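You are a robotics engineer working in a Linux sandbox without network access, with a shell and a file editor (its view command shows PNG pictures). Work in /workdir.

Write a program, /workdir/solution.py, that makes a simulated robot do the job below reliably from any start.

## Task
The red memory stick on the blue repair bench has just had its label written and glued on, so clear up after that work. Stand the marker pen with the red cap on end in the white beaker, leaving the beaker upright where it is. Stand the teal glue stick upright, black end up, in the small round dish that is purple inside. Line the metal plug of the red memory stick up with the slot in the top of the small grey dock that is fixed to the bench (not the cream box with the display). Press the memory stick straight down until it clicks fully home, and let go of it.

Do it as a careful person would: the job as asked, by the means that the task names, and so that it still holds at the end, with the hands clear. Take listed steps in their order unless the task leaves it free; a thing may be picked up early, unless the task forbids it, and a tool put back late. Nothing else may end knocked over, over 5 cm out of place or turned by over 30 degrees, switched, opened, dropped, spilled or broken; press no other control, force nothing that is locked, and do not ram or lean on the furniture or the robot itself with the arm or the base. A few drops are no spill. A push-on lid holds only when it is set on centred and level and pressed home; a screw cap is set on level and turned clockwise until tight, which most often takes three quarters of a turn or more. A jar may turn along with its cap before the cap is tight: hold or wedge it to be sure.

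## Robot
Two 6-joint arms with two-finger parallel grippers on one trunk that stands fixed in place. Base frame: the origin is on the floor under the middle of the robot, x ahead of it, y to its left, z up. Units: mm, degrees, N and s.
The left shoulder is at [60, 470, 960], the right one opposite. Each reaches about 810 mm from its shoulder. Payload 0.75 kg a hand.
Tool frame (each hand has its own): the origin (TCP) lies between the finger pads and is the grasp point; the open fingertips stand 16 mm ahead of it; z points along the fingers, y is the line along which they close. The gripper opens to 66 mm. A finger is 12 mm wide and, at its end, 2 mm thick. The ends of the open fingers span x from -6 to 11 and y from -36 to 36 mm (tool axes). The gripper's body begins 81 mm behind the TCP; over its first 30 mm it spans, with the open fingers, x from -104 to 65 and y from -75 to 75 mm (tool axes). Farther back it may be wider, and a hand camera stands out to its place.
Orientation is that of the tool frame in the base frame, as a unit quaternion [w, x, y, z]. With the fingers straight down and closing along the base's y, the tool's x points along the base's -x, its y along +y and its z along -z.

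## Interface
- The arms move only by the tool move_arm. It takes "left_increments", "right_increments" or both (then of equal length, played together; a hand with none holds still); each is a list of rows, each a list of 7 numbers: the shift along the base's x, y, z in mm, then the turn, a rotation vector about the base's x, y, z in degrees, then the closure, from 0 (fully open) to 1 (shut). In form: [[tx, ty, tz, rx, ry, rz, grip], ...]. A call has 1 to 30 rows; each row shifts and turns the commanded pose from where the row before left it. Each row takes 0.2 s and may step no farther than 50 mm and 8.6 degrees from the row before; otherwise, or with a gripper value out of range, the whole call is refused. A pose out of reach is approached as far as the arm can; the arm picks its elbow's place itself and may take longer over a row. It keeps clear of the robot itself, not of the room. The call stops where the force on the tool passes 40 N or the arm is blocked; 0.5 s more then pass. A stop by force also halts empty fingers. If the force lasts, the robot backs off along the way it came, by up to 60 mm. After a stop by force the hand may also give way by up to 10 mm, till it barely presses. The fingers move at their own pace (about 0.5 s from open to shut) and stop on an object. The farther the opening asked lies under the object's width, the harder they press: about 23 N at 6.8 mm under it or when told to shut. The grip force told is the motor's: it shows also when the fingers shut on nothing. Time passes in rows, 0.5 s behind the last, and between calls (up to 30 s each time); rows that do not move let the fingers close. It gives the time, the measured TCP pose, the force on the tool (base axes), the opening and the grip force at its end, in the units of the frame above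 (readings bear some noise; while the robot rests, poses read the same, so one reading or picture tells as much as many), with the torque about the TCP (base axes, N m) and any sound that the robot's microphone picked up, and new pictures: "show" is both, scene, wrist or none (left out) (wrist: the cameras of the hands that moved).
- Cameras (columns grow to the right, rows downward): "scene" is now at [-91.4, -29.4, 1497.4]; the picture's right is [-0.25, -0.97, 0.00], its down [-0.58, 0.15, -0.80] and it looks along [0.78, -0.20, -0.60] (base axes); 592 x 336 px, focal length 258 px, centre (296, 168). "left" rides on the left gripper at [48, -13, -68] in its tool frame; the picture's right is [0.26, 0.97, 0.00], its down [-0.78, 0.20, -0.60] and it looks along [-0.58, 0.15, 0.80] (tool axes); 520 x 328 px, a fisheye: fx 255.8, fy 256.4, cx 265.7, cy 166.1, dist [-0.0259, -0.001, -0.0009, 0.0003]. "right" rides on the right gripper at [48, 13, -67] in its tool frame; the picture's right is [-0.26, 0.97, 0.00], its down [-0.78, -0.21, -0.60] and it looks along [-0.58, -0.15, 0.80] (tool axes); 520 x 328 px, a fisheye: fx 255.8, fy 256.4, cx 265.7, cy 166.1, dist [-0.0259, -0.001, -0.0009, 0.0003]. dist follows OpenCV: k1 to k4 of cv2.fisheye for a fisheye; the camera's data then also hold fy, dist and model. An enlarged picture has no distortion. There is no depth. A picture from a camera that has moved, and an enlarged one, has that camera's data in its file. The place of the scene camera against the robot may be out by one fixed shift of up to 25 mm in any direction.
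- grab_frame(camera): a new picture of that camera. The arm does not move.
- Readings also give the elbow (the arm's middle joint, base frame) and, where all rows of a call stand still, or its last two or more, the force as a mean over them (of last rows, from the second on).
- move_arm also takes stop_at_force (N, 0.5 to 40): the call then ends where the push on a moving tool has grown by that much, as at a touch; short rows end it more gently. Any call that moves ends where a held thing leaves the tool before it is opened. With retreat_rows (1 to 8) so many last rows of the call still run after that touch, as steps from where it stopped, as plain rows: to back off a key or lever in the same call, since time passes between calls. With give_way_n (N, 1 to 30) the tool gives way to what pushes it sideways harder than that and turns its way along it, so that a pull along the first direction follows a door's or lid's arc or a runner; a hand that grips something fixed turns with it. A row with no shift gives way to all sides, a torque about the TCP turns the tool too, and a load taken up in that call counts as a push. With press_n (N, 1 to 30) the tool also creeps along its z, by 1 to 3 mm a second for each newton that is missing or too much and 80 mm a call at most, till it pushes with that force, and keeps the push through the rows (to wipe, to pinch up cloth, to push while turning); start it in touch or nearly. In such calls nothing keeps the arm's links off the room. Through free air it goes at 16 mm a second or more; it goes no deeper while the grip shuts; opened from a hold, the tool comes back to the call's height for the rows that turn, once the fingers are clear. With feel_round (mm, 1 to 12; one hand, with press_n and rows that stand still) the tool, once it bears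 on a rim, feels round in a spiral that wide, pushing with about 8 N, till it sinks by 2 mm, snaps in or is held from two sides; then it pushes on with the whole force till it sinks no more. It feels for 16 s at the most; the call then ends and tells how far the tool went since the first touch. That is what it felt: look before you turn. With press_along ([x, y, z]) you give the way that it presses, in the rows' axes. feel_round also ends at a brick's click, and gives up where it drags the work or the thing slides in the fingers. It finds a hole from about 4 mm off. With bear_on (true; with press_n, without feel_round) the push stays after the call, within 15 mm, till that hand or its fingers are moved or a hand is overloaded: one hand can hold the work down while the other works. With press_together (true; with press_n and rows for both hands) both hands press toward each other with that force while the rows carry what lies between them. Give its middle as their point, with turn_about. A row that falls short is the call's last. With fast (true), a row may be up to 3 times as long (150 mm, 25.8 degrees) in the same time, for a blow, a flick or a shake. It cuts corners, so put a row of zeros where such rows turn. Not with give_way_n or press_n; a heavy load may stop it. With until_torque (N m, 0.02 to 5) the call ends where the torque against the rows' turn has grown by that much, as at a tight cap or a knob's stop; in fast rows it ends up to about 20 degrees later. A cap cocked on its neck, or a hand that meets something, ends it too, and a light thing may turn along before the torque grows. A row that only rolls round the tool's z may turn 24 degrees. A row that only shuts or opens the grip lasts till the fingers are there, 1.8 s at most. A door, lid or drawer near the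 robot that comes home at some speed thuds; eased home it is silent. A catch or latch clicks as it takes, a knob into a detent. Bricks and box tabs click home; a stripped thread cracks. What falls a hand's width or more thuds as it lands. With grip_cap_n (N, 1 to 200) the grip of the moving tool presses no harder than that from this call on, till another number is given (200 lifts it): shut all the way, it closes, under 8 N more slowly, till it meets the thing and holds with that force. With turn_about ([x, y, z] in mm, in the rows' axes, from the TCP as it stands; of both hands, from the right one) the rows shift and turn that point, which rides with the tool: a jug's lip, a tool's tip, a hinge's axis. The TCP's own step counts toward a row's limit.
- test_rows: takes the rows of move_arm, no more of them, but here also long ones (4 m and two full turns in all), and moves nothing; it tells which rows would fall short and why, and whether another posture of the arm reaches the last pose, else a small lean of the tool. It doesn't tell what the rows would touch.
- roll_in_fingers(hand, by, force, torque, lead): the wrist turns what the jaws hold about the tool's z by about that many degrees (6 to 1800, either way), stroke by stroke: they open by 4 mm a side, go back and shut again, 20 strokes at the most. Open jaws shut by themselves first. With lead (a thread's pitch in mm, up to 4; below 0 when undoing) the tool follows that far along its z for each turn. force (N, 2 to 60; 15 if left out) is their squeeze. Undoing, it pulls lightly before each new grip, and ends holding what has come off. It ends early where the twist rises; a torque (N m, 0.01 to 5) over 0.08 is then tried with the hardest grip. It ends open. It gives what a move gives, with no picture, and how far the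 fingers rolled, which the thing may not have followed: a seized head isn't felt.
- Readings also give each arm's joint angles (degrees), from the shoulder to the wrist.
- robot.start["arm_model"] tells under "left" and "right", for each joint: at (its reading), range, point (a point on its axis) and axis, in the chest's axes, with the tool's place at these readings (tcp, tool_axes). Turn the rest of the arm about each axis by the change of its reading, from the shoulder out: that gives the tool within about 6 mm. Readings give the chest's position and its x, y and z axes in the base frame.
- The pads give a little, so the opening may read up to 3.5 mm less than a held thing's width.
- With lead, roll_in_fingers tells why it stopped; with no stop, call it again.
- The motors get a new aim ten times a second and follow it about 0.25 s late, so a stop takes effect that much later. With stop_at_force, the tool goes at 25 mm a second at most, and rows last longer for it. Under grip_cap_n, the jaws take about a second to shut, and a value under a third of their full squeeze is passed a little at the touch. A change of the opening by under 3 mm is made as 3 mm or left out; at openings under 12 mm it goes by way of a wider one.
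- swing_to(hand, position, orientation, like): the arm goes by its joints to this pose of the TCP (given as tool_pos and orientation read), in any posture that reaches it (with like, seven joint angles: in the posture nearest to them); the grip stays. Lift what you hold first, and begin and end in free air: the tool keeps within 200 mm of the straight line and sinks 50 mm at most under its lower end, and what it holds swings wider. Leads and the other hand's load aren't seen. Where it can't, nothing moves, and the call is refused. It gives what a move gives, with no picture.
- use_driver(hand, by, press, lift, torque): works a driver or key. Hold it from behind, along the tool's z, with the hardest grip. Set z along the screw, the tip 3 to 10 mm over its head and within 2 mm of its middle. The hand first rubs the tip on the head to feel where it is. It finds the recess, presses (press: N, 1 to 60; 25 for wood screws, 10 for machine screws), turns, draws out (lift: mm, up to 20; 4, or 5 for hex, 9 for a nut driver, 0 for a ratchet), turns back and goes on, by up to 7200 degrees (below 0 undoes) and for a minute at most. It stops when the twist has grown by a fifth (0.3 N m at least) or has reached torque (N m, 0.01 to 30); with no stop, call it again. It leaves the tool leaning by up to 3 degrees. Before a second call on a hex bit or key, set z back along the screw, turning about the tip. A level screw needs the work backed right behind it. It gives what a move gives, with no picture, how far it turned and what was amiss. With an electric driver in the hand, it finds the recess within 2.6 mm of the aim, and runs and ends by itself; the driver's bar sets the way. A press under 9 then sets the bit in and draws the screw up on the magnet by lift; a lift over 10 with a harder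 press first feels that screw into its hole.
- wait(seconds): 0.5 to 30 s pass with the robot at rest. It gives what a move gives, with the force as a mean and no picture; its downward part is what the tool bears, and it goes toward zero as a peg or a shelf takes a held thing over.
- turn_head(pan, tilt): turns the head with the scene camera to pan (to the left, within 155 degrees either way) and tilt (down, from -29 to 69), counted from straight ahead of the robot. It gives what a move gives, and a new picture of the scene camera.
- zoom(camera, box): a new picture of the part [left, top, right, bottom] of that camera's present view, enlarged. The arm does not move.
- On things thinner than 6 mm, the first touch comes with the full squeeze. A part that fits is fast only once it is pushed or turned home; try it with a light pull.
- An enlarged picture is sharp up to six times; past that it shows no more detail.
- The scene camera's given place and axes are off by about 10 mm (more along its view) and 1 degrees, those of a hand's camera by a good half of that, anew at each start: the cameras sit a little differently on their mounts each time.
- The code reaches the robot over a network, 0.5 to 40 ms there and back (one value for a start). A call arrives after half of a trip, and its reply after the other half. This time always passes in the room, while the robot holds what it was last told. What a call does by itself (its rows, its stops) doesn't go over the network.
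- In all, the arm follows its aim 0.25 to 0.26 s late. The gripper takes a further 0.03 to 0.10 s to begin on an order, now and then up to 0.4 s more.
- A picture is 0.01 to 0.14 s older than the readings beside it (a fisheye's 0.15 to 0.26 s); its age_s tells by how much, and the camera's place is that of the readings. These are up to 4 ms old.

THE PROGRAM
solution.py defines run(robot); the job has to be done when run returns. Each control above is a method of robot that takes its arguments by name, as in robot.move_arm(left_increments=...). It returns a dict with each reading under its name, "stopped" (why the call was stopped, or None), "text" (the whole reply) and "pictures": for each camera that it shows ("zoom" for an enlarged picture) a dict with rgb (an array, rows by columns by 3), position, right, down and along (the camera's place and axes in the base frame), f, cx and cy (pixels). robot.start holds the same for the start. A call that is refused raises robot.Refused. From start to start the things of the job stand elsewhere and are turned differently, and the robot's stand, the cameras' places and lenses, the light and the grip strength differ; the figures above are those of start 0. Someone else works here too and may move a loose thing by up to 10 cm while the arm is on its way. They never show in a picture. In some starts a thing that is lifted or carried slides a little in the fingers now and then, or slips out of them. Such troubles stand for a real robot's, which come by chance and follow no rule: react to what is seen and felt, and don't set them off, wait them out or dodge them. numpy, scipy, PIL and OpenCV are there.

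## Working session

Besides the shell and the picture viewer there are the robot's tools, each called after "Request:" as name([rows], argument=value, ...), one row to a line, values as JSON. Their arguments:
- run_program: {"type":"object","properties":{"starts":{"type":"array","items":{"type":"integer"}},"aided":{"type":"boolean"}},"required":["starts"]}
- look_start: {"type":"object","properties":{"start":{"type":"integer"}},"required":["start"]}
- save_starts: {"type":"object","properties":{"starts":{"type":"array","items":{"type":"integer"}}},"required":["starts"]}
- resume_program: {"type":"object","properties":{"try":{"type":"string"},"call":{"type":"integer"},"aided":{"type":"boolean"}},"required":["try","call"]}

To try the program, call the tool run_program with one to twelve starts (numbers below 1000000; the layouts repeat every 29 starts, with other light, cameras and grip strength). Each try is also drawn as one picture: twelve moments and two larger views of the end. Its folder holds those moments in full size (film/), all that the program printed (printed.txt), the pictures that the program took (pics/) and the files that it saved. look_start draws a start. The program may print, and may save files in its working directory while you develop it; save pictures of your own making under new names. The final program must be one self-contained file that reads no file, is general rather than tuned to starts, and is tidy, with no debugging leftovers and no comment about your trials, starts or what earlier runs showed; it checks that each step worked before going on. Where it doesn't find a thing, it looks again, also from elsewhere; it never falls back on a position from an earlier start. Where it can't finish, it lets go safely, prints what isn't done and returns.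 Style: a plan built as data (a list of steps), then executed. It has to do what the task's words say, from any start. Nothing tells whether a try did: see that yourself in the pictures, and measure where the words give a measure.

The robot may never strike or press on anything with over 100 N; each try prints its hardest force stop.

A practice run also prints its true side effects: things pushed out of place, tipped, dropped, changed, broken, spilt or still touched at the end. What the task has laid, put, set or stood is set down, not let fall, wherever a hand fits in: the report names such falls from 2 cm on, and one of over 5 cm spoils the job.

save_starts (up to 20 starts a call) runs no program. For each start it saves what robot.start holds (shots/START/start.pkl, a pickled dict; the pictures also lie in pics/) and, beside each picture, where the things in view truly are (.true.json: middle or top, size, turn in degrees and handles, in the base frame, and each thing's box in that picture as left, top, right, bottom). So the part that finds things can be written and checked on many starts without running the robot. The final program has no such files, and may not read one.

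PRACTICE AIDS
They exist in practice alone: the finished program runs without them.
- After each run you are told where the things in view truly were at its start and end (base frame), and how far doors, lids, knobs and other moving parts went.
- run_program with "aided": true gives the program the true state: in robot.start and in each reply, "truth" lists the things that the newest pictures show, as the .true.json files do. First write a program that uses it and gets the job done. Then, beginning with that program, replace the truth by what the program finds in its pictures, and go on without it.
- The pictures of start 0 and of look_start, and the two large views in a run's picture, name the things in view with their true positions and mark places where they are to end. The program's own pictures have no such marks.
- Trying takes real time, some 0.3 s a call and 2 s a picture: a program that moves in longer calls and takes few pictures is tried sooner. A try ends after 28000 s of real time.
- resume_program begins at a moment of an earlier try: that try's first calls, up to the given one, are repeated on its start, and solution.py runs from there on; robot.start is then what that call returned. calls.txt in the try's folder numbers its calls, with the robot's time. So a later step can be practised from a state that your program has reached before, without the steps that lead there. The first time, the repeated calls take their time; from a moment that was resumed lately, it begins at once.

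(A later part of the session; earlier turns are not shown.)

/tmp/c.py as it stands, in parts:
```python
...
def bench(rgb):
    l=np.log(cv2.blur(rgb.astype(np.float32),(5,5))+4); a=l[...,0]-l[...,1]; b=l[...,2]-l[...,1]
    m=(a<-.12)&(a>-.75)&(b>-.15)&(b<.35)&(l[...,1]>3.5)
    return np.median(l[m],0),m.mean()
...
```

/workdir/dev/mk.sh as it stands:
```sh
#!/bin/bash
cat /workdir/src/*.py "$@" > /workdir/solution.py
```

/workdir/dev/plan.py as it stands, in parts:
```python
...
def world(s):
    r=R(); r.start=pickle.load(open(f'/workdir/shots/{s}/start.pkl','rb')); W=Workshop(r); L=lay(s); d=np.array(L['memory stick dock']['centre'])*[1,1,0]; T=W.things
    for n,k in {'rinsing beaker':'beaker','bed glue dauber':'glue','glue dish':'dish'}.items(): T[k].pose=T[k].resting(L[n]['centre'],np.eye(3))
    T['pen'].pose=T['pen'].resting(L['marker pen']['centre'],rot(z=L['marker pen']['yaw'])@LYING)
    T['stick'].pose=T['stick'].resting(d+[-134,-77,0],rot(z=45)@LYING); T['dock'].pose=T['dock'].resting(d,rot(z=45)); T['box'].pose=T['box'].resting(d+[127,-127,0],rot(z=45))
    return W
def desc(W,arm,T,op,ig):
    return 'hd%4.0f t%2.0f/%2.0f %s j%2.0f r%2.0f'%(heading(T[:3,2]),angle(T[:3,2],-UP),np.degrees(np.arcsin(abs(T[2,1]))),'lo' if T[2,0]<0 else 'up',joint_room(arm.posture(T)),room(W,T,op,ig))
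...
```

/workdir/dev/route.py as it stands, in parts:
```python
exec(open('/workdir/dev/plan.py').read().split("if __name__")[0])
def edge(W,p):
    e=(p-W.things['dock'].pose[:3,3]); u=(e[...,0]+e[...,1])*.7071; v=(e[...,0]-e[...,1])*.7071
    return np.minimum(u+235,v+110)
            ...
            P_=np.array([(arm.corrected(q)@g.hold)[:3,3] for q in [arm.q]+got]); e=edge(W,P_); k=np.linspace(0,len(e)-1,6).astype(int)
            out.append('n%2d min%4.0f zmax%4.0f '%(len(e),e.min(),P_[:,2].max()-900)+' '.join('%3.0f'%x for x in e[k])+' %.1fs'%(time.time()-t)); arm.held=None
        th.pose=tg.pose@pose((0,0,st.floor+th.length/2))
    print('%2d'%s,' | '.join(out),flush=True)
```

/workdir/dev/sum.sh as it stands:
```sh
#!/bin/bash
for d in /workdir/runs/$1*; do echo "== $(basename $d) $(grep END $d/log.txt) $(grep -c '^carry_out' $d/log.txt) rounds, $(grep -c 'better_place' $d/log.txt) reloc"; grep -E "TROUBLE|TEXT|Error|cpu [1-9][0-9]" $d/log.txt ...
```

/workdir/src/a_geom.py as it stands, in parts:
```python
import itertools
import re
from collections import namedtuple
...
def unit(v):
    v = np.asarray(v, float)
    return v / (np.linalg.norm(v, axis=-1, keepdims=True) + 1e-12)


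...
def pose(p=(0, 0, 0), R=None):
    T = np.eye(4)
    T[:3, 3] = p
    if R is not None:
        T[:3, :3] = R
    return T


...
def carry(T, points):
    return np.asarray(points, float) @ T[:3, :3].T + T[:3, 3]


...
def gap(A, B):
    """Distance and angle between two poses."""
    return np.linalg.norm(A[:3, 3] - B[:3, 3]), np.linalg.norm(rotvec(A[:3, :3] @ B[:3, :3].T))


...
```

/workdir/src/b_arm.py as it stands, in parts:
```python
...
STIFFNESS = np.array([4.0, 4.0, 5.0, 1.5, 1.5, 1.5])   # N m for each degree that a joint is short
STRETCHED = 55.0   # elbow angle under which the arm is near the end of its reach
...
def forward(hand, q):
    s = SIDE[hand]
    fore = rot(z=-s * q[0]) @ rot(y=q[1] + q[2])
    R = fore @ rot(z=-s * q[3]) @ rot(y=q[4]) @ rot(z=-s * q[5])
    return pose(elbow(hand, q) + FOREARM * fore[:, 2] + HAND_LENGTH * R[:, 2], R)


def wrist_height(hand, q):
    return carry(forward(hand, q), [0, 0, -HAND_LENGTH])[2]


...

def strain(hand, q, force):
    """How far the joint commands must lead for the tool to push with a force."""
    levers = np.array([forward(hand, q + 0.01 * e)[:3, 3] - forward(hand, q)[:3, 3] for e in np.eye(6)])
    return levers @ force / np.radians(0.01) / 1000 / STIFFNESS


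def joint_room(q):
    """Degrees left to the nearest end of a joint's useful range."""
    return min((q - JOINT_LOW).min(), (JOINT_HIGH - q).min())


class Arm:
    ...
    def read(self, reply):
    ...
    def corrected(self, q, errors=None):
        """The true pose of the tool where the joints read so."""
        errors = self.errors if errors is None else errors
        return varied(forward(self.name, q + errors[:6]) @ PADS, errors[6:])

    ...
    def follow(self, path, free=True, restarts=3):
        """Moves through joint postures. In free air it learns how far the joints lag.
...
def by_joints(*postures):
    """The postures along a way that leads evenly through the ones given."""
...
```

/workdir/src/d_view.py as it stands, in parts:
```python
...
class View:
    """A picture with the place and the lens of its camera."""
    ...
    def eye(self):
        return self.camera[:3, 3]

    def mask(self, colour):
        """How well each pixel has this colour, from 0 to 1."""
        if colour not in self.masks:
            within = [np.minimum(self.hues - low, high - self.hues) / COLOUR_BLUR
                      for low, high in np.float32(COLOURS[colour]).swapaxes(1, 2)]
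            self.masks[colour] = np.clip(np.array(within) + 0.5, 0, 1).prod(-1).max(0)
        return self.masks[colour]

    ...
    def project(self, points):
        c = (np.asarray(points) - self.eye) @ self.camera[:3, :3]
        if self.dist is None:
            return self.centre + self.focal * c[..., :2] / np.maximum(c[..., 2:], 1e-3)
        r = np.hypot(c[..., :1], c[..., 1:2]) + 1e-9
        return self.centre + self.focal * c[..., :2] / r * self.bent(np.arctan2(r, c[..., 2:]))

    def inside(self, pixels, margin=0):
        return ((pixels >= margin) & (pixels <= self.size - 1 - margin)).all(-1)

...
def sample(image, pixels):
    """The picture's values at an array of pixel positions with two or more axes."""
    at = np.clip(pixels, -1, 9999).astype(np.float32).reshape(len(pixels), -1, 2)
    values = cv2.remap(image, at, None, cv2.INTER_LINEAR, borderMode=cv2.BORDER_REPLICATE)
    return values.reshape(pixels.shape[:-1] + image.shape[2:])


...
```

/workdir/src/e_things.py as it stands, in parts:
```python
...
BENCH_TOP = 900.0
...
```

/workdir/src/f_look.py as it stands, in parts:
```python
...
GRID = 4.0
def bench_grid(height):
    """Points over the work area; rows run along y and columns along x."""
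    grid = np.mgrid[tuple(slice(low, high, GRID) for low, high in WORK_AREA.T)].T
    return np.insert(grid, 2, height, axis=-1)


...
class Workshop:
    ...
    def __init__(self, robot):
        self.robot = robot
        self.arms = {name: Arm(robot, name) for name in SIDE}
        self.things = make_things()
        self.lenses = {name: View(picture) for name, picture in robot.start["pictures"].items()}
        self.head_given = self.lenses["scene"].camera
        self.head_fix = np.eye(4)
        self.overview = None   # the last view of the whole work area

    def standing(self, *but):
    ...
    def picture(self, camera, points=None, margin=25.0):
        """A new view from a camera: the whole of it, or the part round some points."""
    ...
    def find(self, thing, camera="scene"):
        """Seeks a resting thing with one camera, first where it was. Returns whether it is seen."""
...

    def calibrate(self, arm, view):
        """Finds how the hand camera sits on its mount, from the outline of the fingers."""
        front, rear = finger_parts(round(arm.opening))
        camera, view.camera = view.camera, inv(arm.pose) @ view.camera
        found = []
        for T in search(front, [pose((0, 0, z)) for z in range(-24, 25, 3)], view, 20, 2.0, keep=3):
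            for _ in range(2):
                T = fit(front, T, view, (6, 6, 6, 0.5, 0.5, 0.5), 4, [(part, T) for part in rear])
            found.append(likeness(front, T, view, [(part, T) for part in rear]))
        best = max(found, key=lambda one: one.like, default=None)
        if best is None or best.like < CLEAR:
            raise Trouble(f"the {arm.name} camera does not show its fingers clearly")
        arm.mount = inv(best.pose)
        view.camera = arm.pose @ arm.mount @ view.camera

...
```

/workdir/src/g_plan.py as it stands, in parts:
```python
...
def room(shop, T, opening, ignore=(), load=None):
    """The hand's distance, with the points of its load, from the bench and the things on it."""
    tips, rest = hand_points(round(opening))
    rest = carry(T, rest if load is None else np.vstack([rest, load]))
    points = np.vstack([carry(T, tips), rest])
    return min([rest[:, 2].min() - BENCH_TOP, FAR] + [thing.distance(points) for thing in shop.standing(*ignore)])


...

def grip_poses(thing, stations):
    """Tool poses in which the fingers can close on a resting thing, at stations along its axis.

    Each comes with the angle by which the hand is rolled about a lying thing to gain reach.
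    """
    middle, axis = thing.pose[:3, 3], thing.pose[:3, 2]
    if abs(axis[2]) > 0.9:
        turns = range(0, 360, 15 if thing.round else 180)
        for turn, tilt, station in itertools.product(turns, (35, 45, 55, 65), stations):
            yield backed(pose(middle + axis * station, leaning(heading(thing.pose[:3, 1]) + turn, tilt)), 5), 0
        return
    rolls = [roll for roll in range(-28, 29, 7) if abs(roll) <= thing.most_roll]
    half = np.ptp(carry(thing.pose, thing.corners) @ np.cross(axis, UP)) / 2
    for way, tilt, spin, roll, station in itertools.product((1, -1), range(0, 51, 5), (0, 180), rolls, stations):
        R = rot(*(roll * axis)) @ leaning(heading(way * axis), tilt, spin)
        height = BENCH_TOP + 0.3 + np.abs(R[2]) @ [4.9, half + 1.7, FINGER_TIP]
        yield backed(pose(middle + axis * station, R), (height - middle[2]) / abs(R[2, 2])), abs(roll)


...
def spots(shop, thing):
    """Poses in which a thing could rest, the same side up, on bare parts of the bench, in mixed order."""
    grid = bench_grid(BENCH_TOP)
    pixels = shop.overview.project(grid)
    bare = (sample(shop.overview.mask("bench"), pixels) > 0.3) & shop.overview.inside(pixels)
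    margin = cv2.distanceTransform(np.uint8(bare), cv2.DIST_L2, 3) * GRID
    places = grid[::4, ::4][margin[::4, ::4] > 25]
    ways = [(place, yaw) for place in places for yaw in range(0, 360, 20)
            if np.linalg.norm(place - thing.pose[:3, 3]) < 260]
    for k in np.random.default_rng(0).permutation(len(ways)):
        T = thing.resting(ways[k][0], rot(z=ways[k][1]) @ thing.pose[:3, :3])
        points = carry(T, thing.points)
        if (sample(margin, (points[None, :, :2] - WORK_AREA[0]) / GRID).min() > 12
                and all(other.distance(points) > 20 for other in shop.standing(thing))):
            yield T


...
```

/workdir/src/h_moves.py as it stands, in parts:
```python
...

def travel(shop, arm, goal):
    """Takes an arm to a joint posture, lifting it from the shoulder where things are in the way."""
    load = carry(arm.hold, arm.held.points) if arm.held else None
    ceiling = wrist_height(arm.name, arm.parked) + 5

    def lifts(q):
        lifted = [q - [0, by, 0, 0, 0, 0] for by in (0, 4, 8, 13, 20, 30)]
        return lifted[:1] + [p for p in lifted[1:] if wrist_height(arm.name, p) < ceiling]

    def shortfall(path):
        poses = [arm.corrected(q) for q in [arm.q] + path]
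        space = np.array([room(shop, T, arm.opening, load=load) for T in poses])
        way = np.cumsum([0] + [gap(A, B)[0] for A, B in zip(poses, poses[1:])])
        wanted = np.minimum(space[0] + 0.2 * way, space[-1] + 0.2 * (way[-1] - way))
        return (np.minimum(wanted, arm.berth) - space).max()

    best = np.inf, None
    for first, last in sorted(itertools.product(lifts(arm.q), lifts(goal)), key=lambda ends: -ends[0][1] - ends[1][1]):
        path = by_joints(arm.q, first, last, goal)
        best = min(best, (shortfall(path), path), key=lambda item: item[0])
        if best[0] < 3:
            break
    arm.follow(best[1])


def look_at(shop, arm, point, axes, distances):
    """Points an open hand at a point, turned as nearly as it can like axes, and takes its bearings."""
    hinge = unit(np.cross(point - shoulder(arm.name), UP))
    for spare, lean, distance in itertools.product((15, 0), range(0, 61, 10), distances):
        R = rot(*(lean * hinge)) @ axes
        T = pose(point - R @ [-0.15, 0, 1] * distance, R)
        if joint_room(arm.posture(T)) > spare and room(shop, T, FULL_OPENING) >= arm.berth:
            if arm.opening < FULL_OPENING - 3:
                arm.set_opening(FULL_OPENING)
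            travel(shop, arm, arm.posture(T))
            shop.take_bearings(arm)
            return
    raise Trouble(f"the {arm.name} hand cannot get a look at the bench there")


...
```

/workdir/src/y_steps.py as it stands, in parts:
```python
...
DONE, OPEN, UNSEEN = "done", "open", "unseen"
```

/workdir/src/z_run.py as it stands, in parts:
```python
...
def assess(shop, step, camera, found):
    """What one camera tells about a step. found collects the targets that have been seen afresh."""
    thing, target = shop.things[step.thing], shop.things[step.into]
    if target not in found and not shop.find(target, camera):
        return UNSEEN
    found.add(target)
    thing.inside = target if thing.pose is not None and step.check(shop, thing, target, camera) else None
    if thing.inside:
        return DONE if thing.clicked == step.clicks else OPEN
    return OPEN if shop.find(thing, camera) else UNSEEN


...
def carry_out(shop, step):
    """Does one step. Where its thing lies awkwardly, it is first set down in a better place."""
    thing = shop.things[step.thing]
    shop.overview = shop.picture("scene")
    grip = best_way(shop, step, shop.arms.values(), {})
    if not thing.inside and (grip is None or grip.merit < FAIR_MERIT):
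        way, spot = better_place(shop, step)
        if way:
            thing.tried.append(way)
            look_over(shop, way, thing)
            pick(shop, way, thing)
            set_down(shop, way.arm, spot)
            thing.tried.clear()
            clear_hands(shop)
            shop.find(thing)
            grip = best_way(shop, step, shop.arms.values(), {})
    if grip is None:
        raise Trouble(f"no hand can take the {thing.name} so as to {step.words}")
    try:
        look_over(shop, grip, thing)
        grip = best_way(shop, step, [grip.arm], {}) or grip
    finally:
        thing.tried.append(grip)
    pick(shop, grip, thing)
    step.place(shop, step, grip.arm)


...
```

```bash
cd /workdir; python3 - <<'E'
p='src/h_moves.py'; s=open(p).read()
old=s[s.index("def travel("):s.index("def look_at(")]
s=s.replace(old,'''def travel(shop, arm, goal):
    arm.follow(route(shop, arm, goal))


''')
open(p,'w').write(s)
p='src/g_plan.py'; s=open(p).read()
s=s.replace("def grip_poses(",'''def route(shop, arm, goal):
    """The postures of a way to a goal that keeps off things, and keeps a load low and over the bench.

    It is sought by A* among detours, upward and inward, from the even way between the joint angles.
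    """
    load = carry(arm.hold, arm.held.points) if arm.held else None
    even = [arm.q] + by_joints(arm.q, goal)
    ends = [(T, room(shop, T, arm.opening, load=load)) for T in map(arm.corrected, (arm.q, goal))]
    ceiling = max(wrist_height(arm.name, q) for q in [arm.parked] + even) + 5
    middle = shop.things["box"].pose[:3, 3] if arm.held else None

    @lru_cache(maxsize=None)
    def posture(k, up, inward):
        q = posture(k, 0, inward - 1) if inward else even[k]
        if inward:
            way = 20 * unit((middle - arm.corrected(q)[:3, 3]) * [1, 1, 0])
            q = q + np.r_[np.linalg.solve(levers(arm.name, q)[:3].T, way), 0, 0, 0]
        return q - [0, 2 * up, 0, 0, 0, 0]

    def toll(q):
        if min(joint_room(q), 3) < min(*map(joint_room, (arm.q, goal)), 3) or wrist_height(arm.name, q) > ceiling:
            return 1000.0
        T = arm.corrected(q)
        wanted = min(arm.berth, *(space + 0.2 * gap(T, end)[0] for end, space in ends))
        cramped = max(0, wanted - room(shop, T, arm.opening, load=load)) ** 2
        if load is None:
            return cramped
        place = (T @ arm.hold)[:3, 3]
        return cramped + 12 * np.exp(-shop.margin(place) / max(0.5 * (place[2] - BENCH_TOP), 15))

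    last, tolls, seen = (len(even) - 1, 0, 0), {}, set()
    queue = [(0.0, 0.0, [(0, 0, 0)])]
    while queue[0][2][-1] != last:
        _, cost, way = heapq.heappop(queue)
        if way[-1] in seen:
            continue
        seen.add(way[-1])
        for step in itertools.product((0, 1), (-1, 0, 1), (-1, 0, 1) if arm.held else (0,)):
            k, up, inward = node = tuple(np.add(way[-1], step))
            if k < len(even) and -8 <= up <= 15 and 0 <= inward <= 5 and node not in seen:
                if node not in tolls:
                    tolls[node] = toll(posture(*node))
                onward = cost + 1 + 0.2 * np.abs(step[1:]).sum() + tolls[node]
                heapq.heappush(queue, (onward + max(last[0] - k, abs(up), inward), onward, way + [node]))
    path = np.array([posture(*node) for node in queue[0][2]])
    return [*((path[:-2] + 2 * path[1:-1] + path[2:]) / 4), goal]


def grip_poses(''')
s=s.replace('''    grid = bench_grid(BENCH_TOP)
    pixels = shop.overview.project(grid)
    bare = (sample(shop.overview.mask("bench"), pixels) > 0.3) & shop.overview.inside(pixels)
    margin = cv2.distanceTransform(np.uint8(bare), cv2.DIST_L2, 3) * GRID
    places = grid[::4, ::4][margin[::4, ::4] > 25]
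''','''    margin = cv2.distanceTransform(shop.bare, cv2.DIST_L2, 3) * GRID
    places = bench_grid(BENCH_TOP)[::4, ::4][margin[::4, ::4] > 25]
''')
open(p,'w').write(s)
p='src/b_arm.py'; s=open(p).read()
old=s[s.index("def strain("):s.index("def joint_room(")]
s=s.replace(old,'''def levers(hand, q):
    """How far the tool moves for a degree of each joint."""
    return np.array([forward(hand, q + 0.01 * e)[:3, 3] - forward(hand, q)[:3, 3] for e in np.eye(6)]) / 0.01


def strain(hand, q, force):
    """How far the joint commands must lead for the tool to push with a force."""
    return np.degrees(levers(hand, q)) @ force / 1000 / STIFFNESS


''')
open(p,'w').write(s)
p='src/a_geom.py'; s=open(p).read()
s=s.replace("import itertools\n","import heapq\nimport itertools\n"); open(p,'w').write(s)
p='src/f_look.py'; s=open(p).read()
s=s.replace("""        self.overview = None   # the last view of the whole work area
""","""        self.bare = None   # which points of the bench grid are bare bench top
        self.rim = None    # the outline of the bench top
""")
s=s.replace("""    def calibrate(self""",'''    def map_bench(self):
        """Finds the bare bench top round the box, and its outline, with the scene camera."""
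        view, grid = self.picture("scene"), bench_grid(BENCH_TOP)
        pixels = view.project(grid)
        bare = np.uint8((sample(view.mask("bench"), pixels) > 0.3) & view.inside(pixels))
        _, patches = cv2.connectedComponents(bare)
        near = np.linalg.norm(grid - self.things["box"].pose[:3, 3], axis=-1) < 250
        self.bare = bare * (patches == np.bincount(patches[near], bare[near]).argmax())
        self.rim = cv2.convexHull(np.float32(grid[self.bare > 0][:, :2]))

    def margin(self, point):
        """How far in from the edges of the bench a point lies."""
        return cv2.pointPolygonTest(self.rim, (float(point[0]), float(point[1])), True)

    def calibrate(self''')
open(p,'w').write(s)
p='src/z_run.py'; s=open(p).read()
s=s.replace("""    shop.overview = shop.picture("scene")
""","""    shop.map_bench()
""")
s=s.replace("""    if target not in found and not shop.find(target, camera):
        return UNSEEN
""","""    if not (target in found or shop.find(target, camera)
            or not thing.inside and shop.find(thing, camera) and shop.find(target, camera)):
        return UNSEEN
""")
open(p,'w').write(s)
p='dev/plan.py'; s=open(p).read()
s=s.replace("    return W\n","    W.picture=lambda *a:View(r.start['pictures']['scene']); W.map_bench()\n    return W\n"); open(p,'w').write(s)
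p='dev/route.py'; s=open(p).read()
s=s.replace("+' %.1fs'","+' z '+' '.join('%3.0f'%x for x in P_[k,2]-900)+' risk %.1f room %.0f j3 %.0f'%(np.exp(-e/(.5*(P_[:,2]-900))).sum(),min(room(W,arm.corrected(q),arm.opening,load=carry(g.hold,th.points)) for q in got),min(q[2] for q in got))+' %.1fs'")
s=s.replace("' | '.join(out)","'\\n   '.join(out),W.margin(W.things['dock'].pose[:3,3]),W.margin(W.things['beaker'].pose[:3,3]),edge(W,W.things['beaker'].pose[:3,3])")
open(p,'w').write(s)
E
python3 dev/route.py 0 3 9 11 19 22
```

```text
 0 n43 min  48 zmax 216  48 130 168 185 174  55 z  54  90  99 129 151 215 risk 4.4 room 17 j3 29 4.6s
   n11 min  65 zmax  94  65 122 149 157 149 134 z  94  85  87  86  87  89 risk 0.7 room 24 j3 56 0.7s
   n33 min  70 zmax  76  70  98 106 125 131  80 z  49  45  40  52  54  72 risk 0.5 room 22 j3 51 2.7s 117.79113826996232 59.39696961966999 54.68950000000001
 3 n15 min  43 zmax 220  43  75  59  96 125  77 z  54  58 131 207 220 215 risk 4.7 room 17 j3 29 1.7s
   n11 min  67 zmax 107  67 125 181 193 192 176 z  94 107 105 104  89  89 risk 0.7 room 24 j3 45 0.7s
   n33 min  70 zmax  89  70 131 128 125 126  80 z  49  86  81  52  55  72 risk 1.0 room 22 j3 39 4.1s 83.34304499140438 70.27288562760826 56.1037
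 9 n17 min  27 zmax 217  27  35  47  93 100  77 z  54 110 173 209 216 215 risk 7.7 room 16 j3 28 1.0s
   n 5 min 120 zmax  94 120 120 136 153 171 182 z  94  94  93  92  91  89 risk 0.2 room 28 j3 57 0.1s
   n33 min  70 zmax  82  70  98 106 125 126  80 z  49  45  40  52  55  72 risk 0.6 room 22 j3 52 2.7s 107.76031090947676 90.50966799187809 77.3167
11 n16 min  29 zmax 218  29  68  49  88 119  73 z  54  62 135 211 217 215 risk 5.5 room 17 j3 29 1.9s
   n13 min  28 zmax 109  28  91 148 180 182 161 z  94 109  96  88  88  89 risk 1.4 room 25 j3 38 0.8s
   n31 min  70 zmax  78  70 109 117 113 120  81 z  49  40  51  58  64  72 risk 0.7 room 21 j3 35 1.9s 115.0207394885672 76.88932472617672 73.07410000000002
19 n16 min  24 zmax 215  24  40  48  95 108  61 z  54 110 175 205 211 215 risk 7.3 room 15 j3 29 0.9s
   n 8 min  36 zmax  95  36  70 103 142 139 125 z  94  95  95  93  92  89 risk 1.1 room 25 j3 64 0.5s
   -                                                  105.23892086154032 82.86470125031637 61.05340000000001
22 n16 min  48 zmax 215  48 112 141 146 131  77 z  54 114 113 141 158 215 risk 2.9 room 18 j3 30 1.9s
   n12 min  27 zmax  97  27  94 142 172 195 174 z  94  86  86  88  97  89 risk 1.2 room 26 j3 102 0.8s
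   n37 min  65 zmax  78  70  75  72 103 145  80 z  50  38  34  39  58  72 risk 0.8 room 22 j3 107 3.6s 113.65489849766945 66.46803743153546 58.93210000000002
```

```bash
cd /workdir; python3 - <<'E'
p='src/g_plan.py'; s=open(p).read()
s=s.replace("""        return cramped + 12 * np.exp(-shop.margin(place) / max(0.5 * (place[2] - BENCH_TOP), 15))
""","""        exposed = np.exp(-shop.margin(place) / max(0.5 * (place[2] - BENCH_TOP), 15))
        return cramped + 12 * exposed + (max(0, STRETCHED - q[2]) / 8) ** 2
""")
open(p,'w').write(s)
E
python3 dev/route.py 0 3 9 11 19 22 8 18 20
```

```text
 0 n43 min  48 zmax 216  48 101 130 126 105  55 z  54  93  96 126 140 215 risk 7.0 room 21 j3 39 4.8s
   n11 min  65 zmax  94  65 122 149 157 149 134 z  94  85  87  86  87  89 risk 0.7 room 24 j3 56 0.7s
   n33 min  70 zmax  76  70  98 106 125 131  80 z  49  45  40  52  54  72 risk 0.5 room 22 j3 56 1.7s 117.79113826996232 59.39696961966999 54.68950000000001
 3 n15 min  43 zmax 218  43  49  55  59  67  77 z  54  59 130 207 215 215 risk 6.4 room 18 j3 47 2.1s
   n11 min  67 zmax 107  67 125 161 168 177 176 z  94 107 104 104  89  89 risk 0.8 room 25 j3 53 1.0s
   n33 min  70 zmax  83  70  98 128 125 126  80 z  49  80  81  52  55  72 risk 1.1 room 20 j3 52 5.9s 83.34304499140438 70.27288562760826 56.1037
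 9 n17 min  27 zmax 215  27  34  42  43  53  77 z  54 111 173 200 210 215 risk 9.5 room 15 j3 43 1.6s
   n 5 min 120 zmax  94 120 120 136 153 171 182 z  94  94  93  92  91  89 risk 0.2 room 28 j3 57 0.2s
   n33 min  70 zmax  82  70  98 106 125 126  80 z  49  45  40  52  55  72 risk 0.6 room 22 j3 54 4.2s 107.76031090947676 90.50966799187809 77.3167
11 n16 min  29 zmax 218  29  53  49  47  60  73 z  54  62 135 205 218 215 risk 7.2 room 22 j3 45 2.8s
   n13 min  28 zmax  94  28  72  96 130 138 161 z  94  87  91  89  89  89 risk 1.7 room 24 j3 44 1.6s
   n31 min  70 zmax  78  70  77 104 113 120  81 z  49  41  51  58  64  72 risk 0.8 room 21 j3 44 2.7s 115.0207394885672 76.88932472617672 73.07410000000002
19 n16 min  24 zmax 215  24  31  27  35  66  61 z  54 111 177 207 207 215 risk 9.6 room 21 j3 42 1.3s
   n 8 min  36 zmax  95  36  70 103 142 139 125 z  94  95  95  93  92  89 risk 1.1 room 25 j3 64 0.7s
   -                                                  105.23892086154032 82.86470125031637 61.05340000000001
22 n15 min  48 zmax 215  48  58  82  88 109  77 z  54  82  98 133 147 215 risk 3.9 room 18 j3 44 2.6s
   n12 min  27 zmax  97  27  94 142 172 195 174 z  94  86  86  88  97  89 risk 1.2 room 26 j3 102 0.8s
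   n37 min  65 zmax  78  70  75  72 103 145  80 z  50  38  34  39  58  72 risk 0.8 room 22 j3 107 4.4s 113.65489849766945 66.46803743153546 58.93210000000002
 8 n33 min  21 zmax 219  55 135 117 104  65  21 z  54 174 155 176 217 215 risk 11.7 room 19 j3 44 5.8s
   n 8 min  51 zmax 114  51  70  93 123 134 123 z  94  98 109 107  95  89 risk 1.2 room 22 j3 55 0.4s
   -                                                  158.7200415585779 56.568542494923804 41.96170000000001
18 n16 min  32 zmax 217  32  45  41  53  62  53 z  54 117 190 205 217 215 risk 8.6 room 17 j3 48 2.7s
   n17 min  77 zmax 103  77 131 150 152 170 188 z  94  98  90  89  95  89 risk 0.9 room 23 j3 52 1.9s
   n33 min  70 zmax  82  70 101 114 125 131  80 z  49  45  55  52  54  72 risk 0.6 room 22 j3 52 4.2s 85.6971761714022 40.91229800279186 53.275300000000016
20 n14 min  38 zmax 215  38  46  52  53  66  76 z  54  75 156 202 212 215 risk 6.5 room 20 j3 38 0.7s
   n10 min  55 zmax 112  55  89 152 162 160 165 z  94 111 101  95  93  89 risk 0.9 room 27 j3 48 0.5s
   n33 min  70 zmax  82  70  95 106 125 107  80 z  49  45  40  52  51  72 risk 0.7 room 21 j3 57 1.9s 108.18733752154178 60.81118318204309 75.9025
```

```bash
cd /workdir; dev/mk.sh dev/dbg.py; python3 -c "import solution"
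```

```text
(no output)
```

Request:
run_program(starts=[34,38,45,47,49,52,53,54,55,56], aided=true)

```text
start 34: the program ran to its end; ended at 265 s after 173 calls; force stops 0; side effects: none; picture: runs/024_start34/film.png
truly, at the start (base frame, mm): marker pen middle [521.0, -43.0, 909.0], turned -36.0 degrees; rinsing beaker middle [680.0, -175.0, 960.0], turned 106.0 degrees; bed glue dauber middle [564.0, 216.0, 949.0], turned 39.0 degrees; glue dish middle [524.0, 76.0, 906.0], turned 136.0 degrees; memory stick dock middle [587.0, 163.0, 915.0], turned -135.0 degrees; memory stick middle [453.0, 85.0, 904.0], turned 135.0 degrees; first aid cabinet door middle [464.0, -606.0, 1530.0], turned to 0.0 degrees (shut 0.0, open 105.0)
truly, at the end (base frame, mm): marker pen middle [680.0, -172.0, 971.0], turned 24.0 degrees; rinsing beaker middle [680.0, -175.0, 960.0], turned 107.0 degrees; bed glue dauber middle [524.0, 76.0, 952.0], turned 38.0 degrees; glue dish middle [524.0, 76.0, 906.0], turned 136.0 degrees; memory stick dock middle [587.0, 163.0, 915.0], turned -135.0 degrees; memory stick middle [587.0, 163.0, 946.0], turned 43.0 degrees; timing belt middle [742.0, 332.0, 903.0], turned -133.0 degrees
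truly, parts that move: first aid cabinet door turns from 0 (shut) to 105 (open) degrees: 0 at the start, 0 to 0 on the way, 0 at the end; writer file dial turns from 0 (shut) to 120 (open) degrees: 0 at the start, 0 to 0 on the way, 0 at the end; writer copy button slides from 0 (shut) to 3 (open) mm: -0 at the start, -0 to -0 on the way, -0 at the end; laptop power button slides from 0 (shut) to 2 (open) mm: -0 at the start, -0 to -0 on the way, -0 at the end
Done: stand the marker pen in the beaker
Done: stand the glue stick in the dish
Done: press the memory stick into the dock

start 38: the program ran to its end; ended at 385 s after 259 calls; force stops 0; side effects: none; picture: runs/024_start38/film.png
truly, at the start (base frame, mm): marker pen middle [451.0, -66.0, 909.0], turned 141.0 degrees; rinsing beaker middle [598.0, -142.0, 960.0], turned -34.0 degrees; bed glue dauber middle [490.0, 26.0, 949.0], turned 139.0 degrees; glue dish middle [571.0, 44.0, 906.0], turned 37.0 degrees; memory stick dock middle [552.0, 127.0, 915.0], turned -135.0 degrees; first aid cabinet door middle [429.0, -642.0, 1530.0], turned to 0.0 degrees (shut 0.0, open 105.0)
truly, at the end (base frame, mm): marker pen middle [596.0, -143.0, 971.0], turned 12.0 degrees; rinsing beaker middle [598.0, -142.0, 960.0], turned -34.0 degrees; bed glue dauber middle [573.0, 45.0, 952.0], turned 154.0 degrees; glue dish middle [571.0, 44.0, 906.0], turned 37.0 degrees; memory stick dock middle [552.0, 127.0, 915.0], turned -135.0 degrees
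truly, parts that move: first aid cabinet door turns from 0 (shut) to 105 (open) degrees: 0 at the start, 0 to 0 on the way, 0 at the end; writer file dial turns from 0 (shut) to 120 (open) degrees: 0 at the start, 0 to 0 on the way, 0 at the end; writer copy button slides from 0 (shut) to 3 (open) mm: -0 at the start, -0 to -0 on the way, -0 at the end; laptop power button slides from 0 (shut) to 2 (open) mm: -0 at the start, -0 to -0 on the way, -0 at the end
Trouble: the right arm was stopped in row 6 (right hand): the held thing left the tool; the commanded pose is now the measured one
Trouble: the left arm was stopped in row 6 (left hand): the held thing left the tool; the commanded pose is now the measured one
Done: stand the marker pen in the beaker
Done: stand the glue stick in the dish
Done: press the memory stick into the dock

start 45: the program ran to its end; ended at 204 s after 131 calls; force stops 0; side effects: none; picture: runs/024_start45/film.png
truly, at the start (base frame, mm): marker pen middle [542.0, -122.0, 909.0], turned 95.0 degrees; rinsing beaker middle [661.0, -238.0, 960.0], turned 66.0 degrees; bed glue dauber middle [445.0, 98.0, 949.0], turned 94.0 degrees; glue dish middle [506.0, 18.0, 906.0], turned -171.0 degrees; memory stick dock middle [552.0, 127.0, 915.0], turned -135.0 degrees; first aid cabinet door middle [429.0, -642.0, 1530.0], turned to 0.0 degrees (shut 0.0, open 105.0)
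truly, at the end (base frame, mm): marker pen middle [660.0, -234.0, 971.0], turned -20.0 degrees; rinsing beaker middle [661.0, -238.0, 960.0], turned 66.0 degrees; bed glue dauber middle [505.0, 20.0, 952.0], turned 72.0 degrees; glue dish middle [506.0, 18.0, 906.0], turned -171.0 degrees; memory stick dock middle [552.0, 127.0, 915.0], turned -135.0 degrees
truly, parts that move: first aid cabinet door turns from 0 (shut) to 105 (open) degrees: 0 at the start, 0 to 0 on the way, 0 at the end; writer file dial turns from 0 (shut) to 120 (open) degrees: 0 at the start, 0 to 0 on the way, 0 at the end; writer copy button slides from 0 (shut) to 3 (open) mm: -0 at the start, -0 to -0 on the way, -0 at the end; laptop power button slides from 0 (shut) to 2 (open) mm: -0 at the start, -0 to -0 on the way, -0 at the end
Done: stand the marker pen in the beaker
Done: stand the glue stick in the dish
Done: press the memory stick into the dock

start 47: the program ran to its end; ended at 308 s after 219 calls; force stops 0; side effects: none; picture: runs/024_start47/film.png
truly, at the start (base frame, mm): marker pen middle [466.0, -74.0, 909.0], turned -27.0 degrees; rinsing beaker middle [616.0, -194.0, 960.0], turned 157.0 degrees; bed glue dauber middle [488.0, 109.0, 949.0], turned -127.0 degrees; glue dish middle [585.0, 49.0, 906.0], turned 25.0 degrees; memory stick dock middle [552.0, 127.0, 915.0], turned -135.0 degrees; first aid cabinet door middle [429.0, -642.0, 1530.0], turned to 0.0 degrees (shut 0.0, open 105.0)
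truly, at the end (base frame, mm): marker pen middle [625.0, -182.0, 970.0], turned -134.0 degrees; rinsing beaker middle [616.0, -194.0, 960.0], turned 157.0 degrees; bed glue dauber middle [584.0, 49.0, 952.0], turned 172.0 degrees; glue dish middle [585.0, 49.0, 906.0], turned 25.0 degrees; memory stick dock middle [552.0, 127.0, 915.0], turned -135.0 degrees
truly, parts that move: first aid cabinet door turns from 0 (shut) to 105 (open) degrees: 0 at the start, 0 to 0 on the way, 0 at the end; writer file dial turns from 0 (shut) to 120 (open) degrees: 0 at the start, 0 to 0 on the way, 0 at the end; writer copy button slides from 0 (shut) to 3 (open) mm: -0 at the start, -0 to -0 on the way, -0 at the end; laptop power button slides from 0 (shut) to 2 (open) mm: -0 at the start, -0 to -0 on the way, -0 at the end
Trouble: the right arm was stopped in row 1 (right hand): the held thing left the tool; the commanded pose is now the measured one
Done: stand the marker pen in the beaker
Done: stand the glue stick in the dish
Done: press the memory stick into the dock

start 49: the program ran to its end; ended at 260 s after 171 calls; force stops 0; side effects: none; picture: runs/024_start49/film.png
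truly, at the start (base frame, mm): marker pen middle [529.0, -129.0, 909.0], turned 132.0 degrees; rinsing beaker middle [685.0, -231.0, 960.0], turned 123.0 degrees; bed glue dauber middle [518.0, 171.0, 949.0], turned -52.0 degrees; glue dish middle [550.0, 47.0, 906.0], turned 170.0 degrees; memory stick dock middle [552.0, 127.0, 915.0], turned -135.0 degrees; first aid cabinet door middle [429.0, -642.0, 1530.0], turned to 0.0 degrees (shut 0.0, open 105.0)
truly, at the end (base frame, mm): marker pen middle [685.0, -231.0, 971.0], turned 17.0 degrees; rinsing beaker middle [685.0, -231.0, 960.0], turned 123.0 degrees; bed glue dauber middle [544.0, 52.0, 952.0], turned -67.0 degrees; glue dish middle [550.0, 47.0, 906.0], turned 170.0 degrees; memory stick dock middle [552.0, 127.0, 915.0], turned -135.0 degrees
truly, parts that move: first aid cabinet door turns from 0 (shut) to 105 (open) degrees: 0 at the start, 0 to 0 on the way, 0 at the end; writer file dial turns from 0 (shut) to 120 (open) degrees: 0 at the start, 0 to 0 on the way, 0 at the end; writer copy button slides from 0 (shut) to 3 (open) mm: -0 at the start, -0 to -0 on the way, -0 at the end; laptop power button slides from 0 (shut) to 2 (open) mm: -0 at the start, -0 to -0 on the way, -0 at the end
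Done: stand the marker pen in the beaker
Done: stand the glue stick in the dish
Done: press the memory stick into the dock

start 52: the program ran to its end; ended at 212 s after 134 calls; force stops 0; side effects: none; picture: runs/024_start52/film.png
truly, at the start (base frame, mm): marker pen middle [496.0, -48.0, 909.0], turned 158.0 degrees; rinsing beaker middle [641.0, -200.0, 960.0], turned -11.0 degrees; bed glue dauber middle [513.0, 137.0, 949.0], turned -40.0 degrees; glue dish middle [569.0, 33.0, 906.0], turned -67.0 degrees; memory stick dock middle [552.0, 127.0, 915.0], turned -135.0 degrees; first aid cabinet door middle [429.0, -642.0, 1530.0], turned to 0.0 degrees (shut 0.0, open 105.0)
truly, at the end (base frame, mm): marker pen middle [636.0, -197.0, 971.0], turned 19.0 degrees; rinsing beaker middle [641.0, -200.0, 960.0], turned -11.0 degrees; bed glue dauber middle [570.0, 32.0, 952.0], turned -69.0 degrees; glue dish middle [569.0, 33.0, 906.0], turned -67.0 degrees; memory stick dock middle [552.0, 127.0, 915.0], turned -135.0 degrees
truly, parts that move: first aid cabinet door turns from 0 (shut) to 105 (open) degrees: 0 at the start, 0 to 0 on the way, 0 at the end; writer file dial turns from 0 (shut) to 120 (open) degrees: 0 at the start, 0 to 0 on the way, 0 at the end; writer copy button slides from 0 (shut) to 3 (open) mm: -0 at the start, -0 to -0 on the way, -0 at the end; laptop power button slides from 0 (shut) to 2 (open) mm: -0 at the start, -0 to -0 on the way, -0 at the end
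Done: stand the marker pen in the beaker
Done: stand the glue stick in the dish
Done: press the memory stick into the dock

start 53: the program ran to its end; ended at 225 s after 144 calls; force stops 0; side effects: none; picture: runs/024_start53/film.png
truly, at the start (base frame, mm): marker pen middle [488.0, -74.0, 909.0], turned -51.0 degrees; rinsing beaker middle [603.0, -165.0, 960.0], turned -11.0 degrees; bed glue dauber middle [473.0, 100.0, 949.0], turned -49.0 degrees; glue dish middle [614.0, 69.0, 906.0], turned 169.0 degrees; memory stick dock middle [552.0, 127.0, 915.0], turned -135.0 degrees
truly, at the end (base frame, mm): marker pen middle [617.0, -167.0, 970.0], turned 175.0 degrees; rinsing beaker middle [604.0, -165.0, 960.0], turned -11.0 degrees; bed glue dauber middle [613.0, 69.0, 952.0], turned -78.0 degrees; glue dish middle [614.0, 69.0, 906.0], turned 169.0 degrees; memory stick dock middle [552.0, 127.0, 915.0], turned -135.0 degrees
truly, parts that move: writer file dial turns from 0 (shut) to 120 (open) degrees: 0 at the start, 0 to 0 on the way, 0 at the end; writer copy button slides from 0 (shut) to 3 (open) mm: -0 at the start, -0 to -0 on the way, -0 at the end; laptop power button slides from 0 (shut) to 2 (open) mm: -0 at the start, -0 to -0 on the way, -0 at the end; laptop lid turns from 0 (shut) to 125 (open) degrees: 108.1 at the start, 108.1 to 108.1 on the way, 108.1 at the end
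Done: stand the marker pen in the beaker
Done: stand the glue stick in the dish
Done: press the memory stick into the dock

start 54: the program ran to its end; ended at 215 s after 133 calls; force stops 0; side effects: none; picture: runs/024_start54/film.png
truly, at the start (base frame, mm): marker pen middle [462.0, -56.0, 909.0], turned -12.0 degrees; rinsing beaker middle [644.0, -206.0, 960.0], turned 102.0 degrees; bed glue dauber middle [498.0, 160.0, 949.0], turned -100.0 degrees; glue dish middle [597.0, 95.0, 906.0], turned -53.0 degrees; memory stick dock middle [552.0, 127.0, 915.0], turned -135.0 degrees; first aid cabinet door middle [429.0, -642.0, 1530.0], turned to 0.0 degrees (shut 0.0, open 105.0)
truly, at the end (base frame, mm): marker pen middle [642.0, -204.0, 971.0], turned 42.0 degrees; rinsing beaker middle [644.0, -206.0, 960.0], turned 102.0 degrees; bed glue dauber middle [594.0, 97.0, 952.0], turned -114.0 degrees; glue dish middle [597.0, 95.0, 906.0], turned -54.0 degrees; memory stick dock middle [552.0, 127.0, 915.0], turned -135.0 degrees
truly, parts that move: first aid cabinet door turns from 0 (shut) to 105 (open) degrees: 0 at the start, 0 to 0 on the way, 0 at the end; writer copy button slides from 0 (shut) to 3 (open) mm: -0 at the start, -0 to -0 on the way, -0 at the end; writer file dial turns from 0 (shut) to 120 (open) degrees: 0 at the start, 0 to 0 on the way, 0 at the end; laptop power button slides from 0 (shut) to 2 (open) mm: -0 at the start, -0 to -0 on the way, -0 at the end
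Done: stand the marker pen in the beaker
Done: stand the glue stick in the dish
Done: press the memory stick into the dock

start 55: the program ran to its end; ended at 244 s after 166 calls; force stops 0; side effects: none; picture: runs/024_start55/film.png
truly, at the start (base frame, mm): marker pen middle [576.0, -129.0, 908.0], turned -105.0 degrees; rinsing beaker middle [653.0, -232.0, 960.0], turned 3.0 degrees; bed glue dauber middle [535.0, 82.0, 949.0], turned -160.0 degrees; glue dish middle [580.0, 8.0, 906.0], turned -164.0 degrees; memory stick dock middle [587.0, 92.0, 915.0], turned -135.0 degrees
truly, at the end (base frame, mm): marker pen middle [651.0, -232.0, 971.0], turned 44.0 degrees; rinsing beaker middle [653.0, -232.0, 960.0], turned 3.0 degrees; bed glue dauber middle [579.0, 8.0, 952.0], turned 170.0 degrees; glue dish middle [580.0, 8.0, 906.0], turned -164.0 degrees; memory stick dock middle [587.0, 92.0, 915.0], turned -135.0 degrees
truly, parts that move: writer file dial turns from 0 (shut) to 120 (open) degrees: 0 at the start, 0 to 0 on the way, 0 at the end; writer copy button slides from 0 (shut) to 3 (open) mm: -0 at the start, -0 to -0 on the way, -0 at the end; laptop power button slides from 0 (shut) to 2 (open) mm: -0 at the start, -0 to -0 on the way, -0 at the end
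Done: stand the marker pen in the beaker
Done: stand the glue stick in the dish
Done: press the memory stick into the dock

start 56: the program ran to its end; ended at 303 s after 177 calls; force stops 0; side effects: none; picture: runs/024_start56/film.png
truly, at the start (base frame, mm): marker pen middle [469.0, 23.0, 909.0], turned -36.0 degrees; rinsing beaker middle [610.0, -106.0, 960.0], turned 166.0 degrees; bed glue dauber middle [450.0, 186.0, 949.0], turned 58.0 degrees; glue dish middle [536.0, 71.0, 906.0], turned 145.0 degrees; memory stick dock middle [552.0, 198.0, 915.0], turned -135.0 degrees; first aid cabinet door middle [429.0, -571.0, 1530.0], turned to 0.0 degrees (shut 0.0, open 105.0); memory stick middle [418.0, 121.0, 904.0], turned 135.0 degrees
truly, at the end (base frame, mm): marker pen middle [607.0, -103.0, 971.0], turned 50.0 degrees; rinsing beaker middle [610.0, -106.0, 960.0], turned 166.0 degrees; bed glue dauber middle [534.0, 73.0, 952.0], turned 58.0 degrees; glue dish middle [536.0, 71.0, 906.0], turned 145.0 degrees; memory stick dock middle [552.0, 198.0, 915.0], turned -135.0 degrees; memory stick middle [552.0, 198.0, 946.0], turned 45.0 degrees; first aid cabinet door middle [429.0, -571.0, 1530.0], turned to 0.0 degrees (shut 0.0, open 105.0)
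truly, parts that move: first aid cabinet door turns from 0 (shut) to 105 (open) degrees: 0 at the start, 0 to 0 on the way, 0 at the end; writer file dial turns from 0 (shut) to 120 (open) degrees: 0 at the start, 0 to 0 on the way, 0 at the end; writer copy button slides from 0 (shut) to 3 (open) mm: -0 at the start, -0 to -0 on the way, -0 at the end; laptop power button slides from 0 (shut) to 2 (open) mm: -0 at the start, -0 to -0 on the way, -0 at the end
Done: stand the marker pen in the beaker
Done: stand the glue stick in the dish
Done: press the memory stick into the dock
```

```bash
cd /workdir; dev/sum.sh 024 | cut -c1-150
```

```text
== 024_start34 END calls 173 cpu 109.17 stick (array([587., 163., 946.]), 43.0, 0) 3 rounds, 1 reloc
== 024_start38 END calls 259 cpu 175.12 stick (array([552., 127., 946.]), -135.0, 0) 5 rounds, 1 reloc
   TEXT stopped in row 6 (right hand): the held thing left the tool; the commanded pose is now the measured one
   TROUBLE the right arm was stopped in row 6 (right hand): the held thing left the tool; the commanded pose is now the measured one
   TEXT stopped in row 6 (left hand): the held thing left the tool; the commanded pose is now the measured one
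   TROUBLE the left arm was stopped in row 6 (left hand): the held thing left the tool; the commanded pose is now the measured one
== 024_start45 END calls 131 cpu 83.83 stick (array([552., 127., 946.]), 45.0, 0) 3 rounds, 0 reloc
== 024_start47 END calls 219 cpu 150.16 stick (array([552., 127., 946.]), 45.0, 0) 4 rounds, 0 reloc
   TEXT stopped in row 1 (right hand): the held thing left the tool; the commanded pose is now the measured one
   TROUBLE the right arm was stopped in row 1 (right hand): the held thing left the tool; the commanded pose is now the measured one
== 024_start49 END calls 171 cpu 114.48 stick (array([552., 127., 946.]), 44.0, 0) 3 rounds, 0 reloc
== 024_start52 END calls 134 cpu 85.42 stick (array([552., 127., 946.]), 45.0, 0) 3 rounds, 0 reloc
== 024_start53 END calls 144 cpu 94.71 stick (array([552., 127., 946.]), 44.0, 0) 3 rounds, 0 reloc
== 024_start54 END calls 133 cpu 87.49 stick (array([552., 127., 946.]), 44.0, 0) 3 rounds, 0 reloc
== 024_start55 END calls 166 cpu 100.11 stick (array([587.,  92., 946.]), 37.0, 0) 3 rounds, 0 reloc
== 024_start56 END calls 177 cpu 135.14 stick (array([552., 198., 946.]), 45.0, 0) 3 rounds, 1 reloc
```

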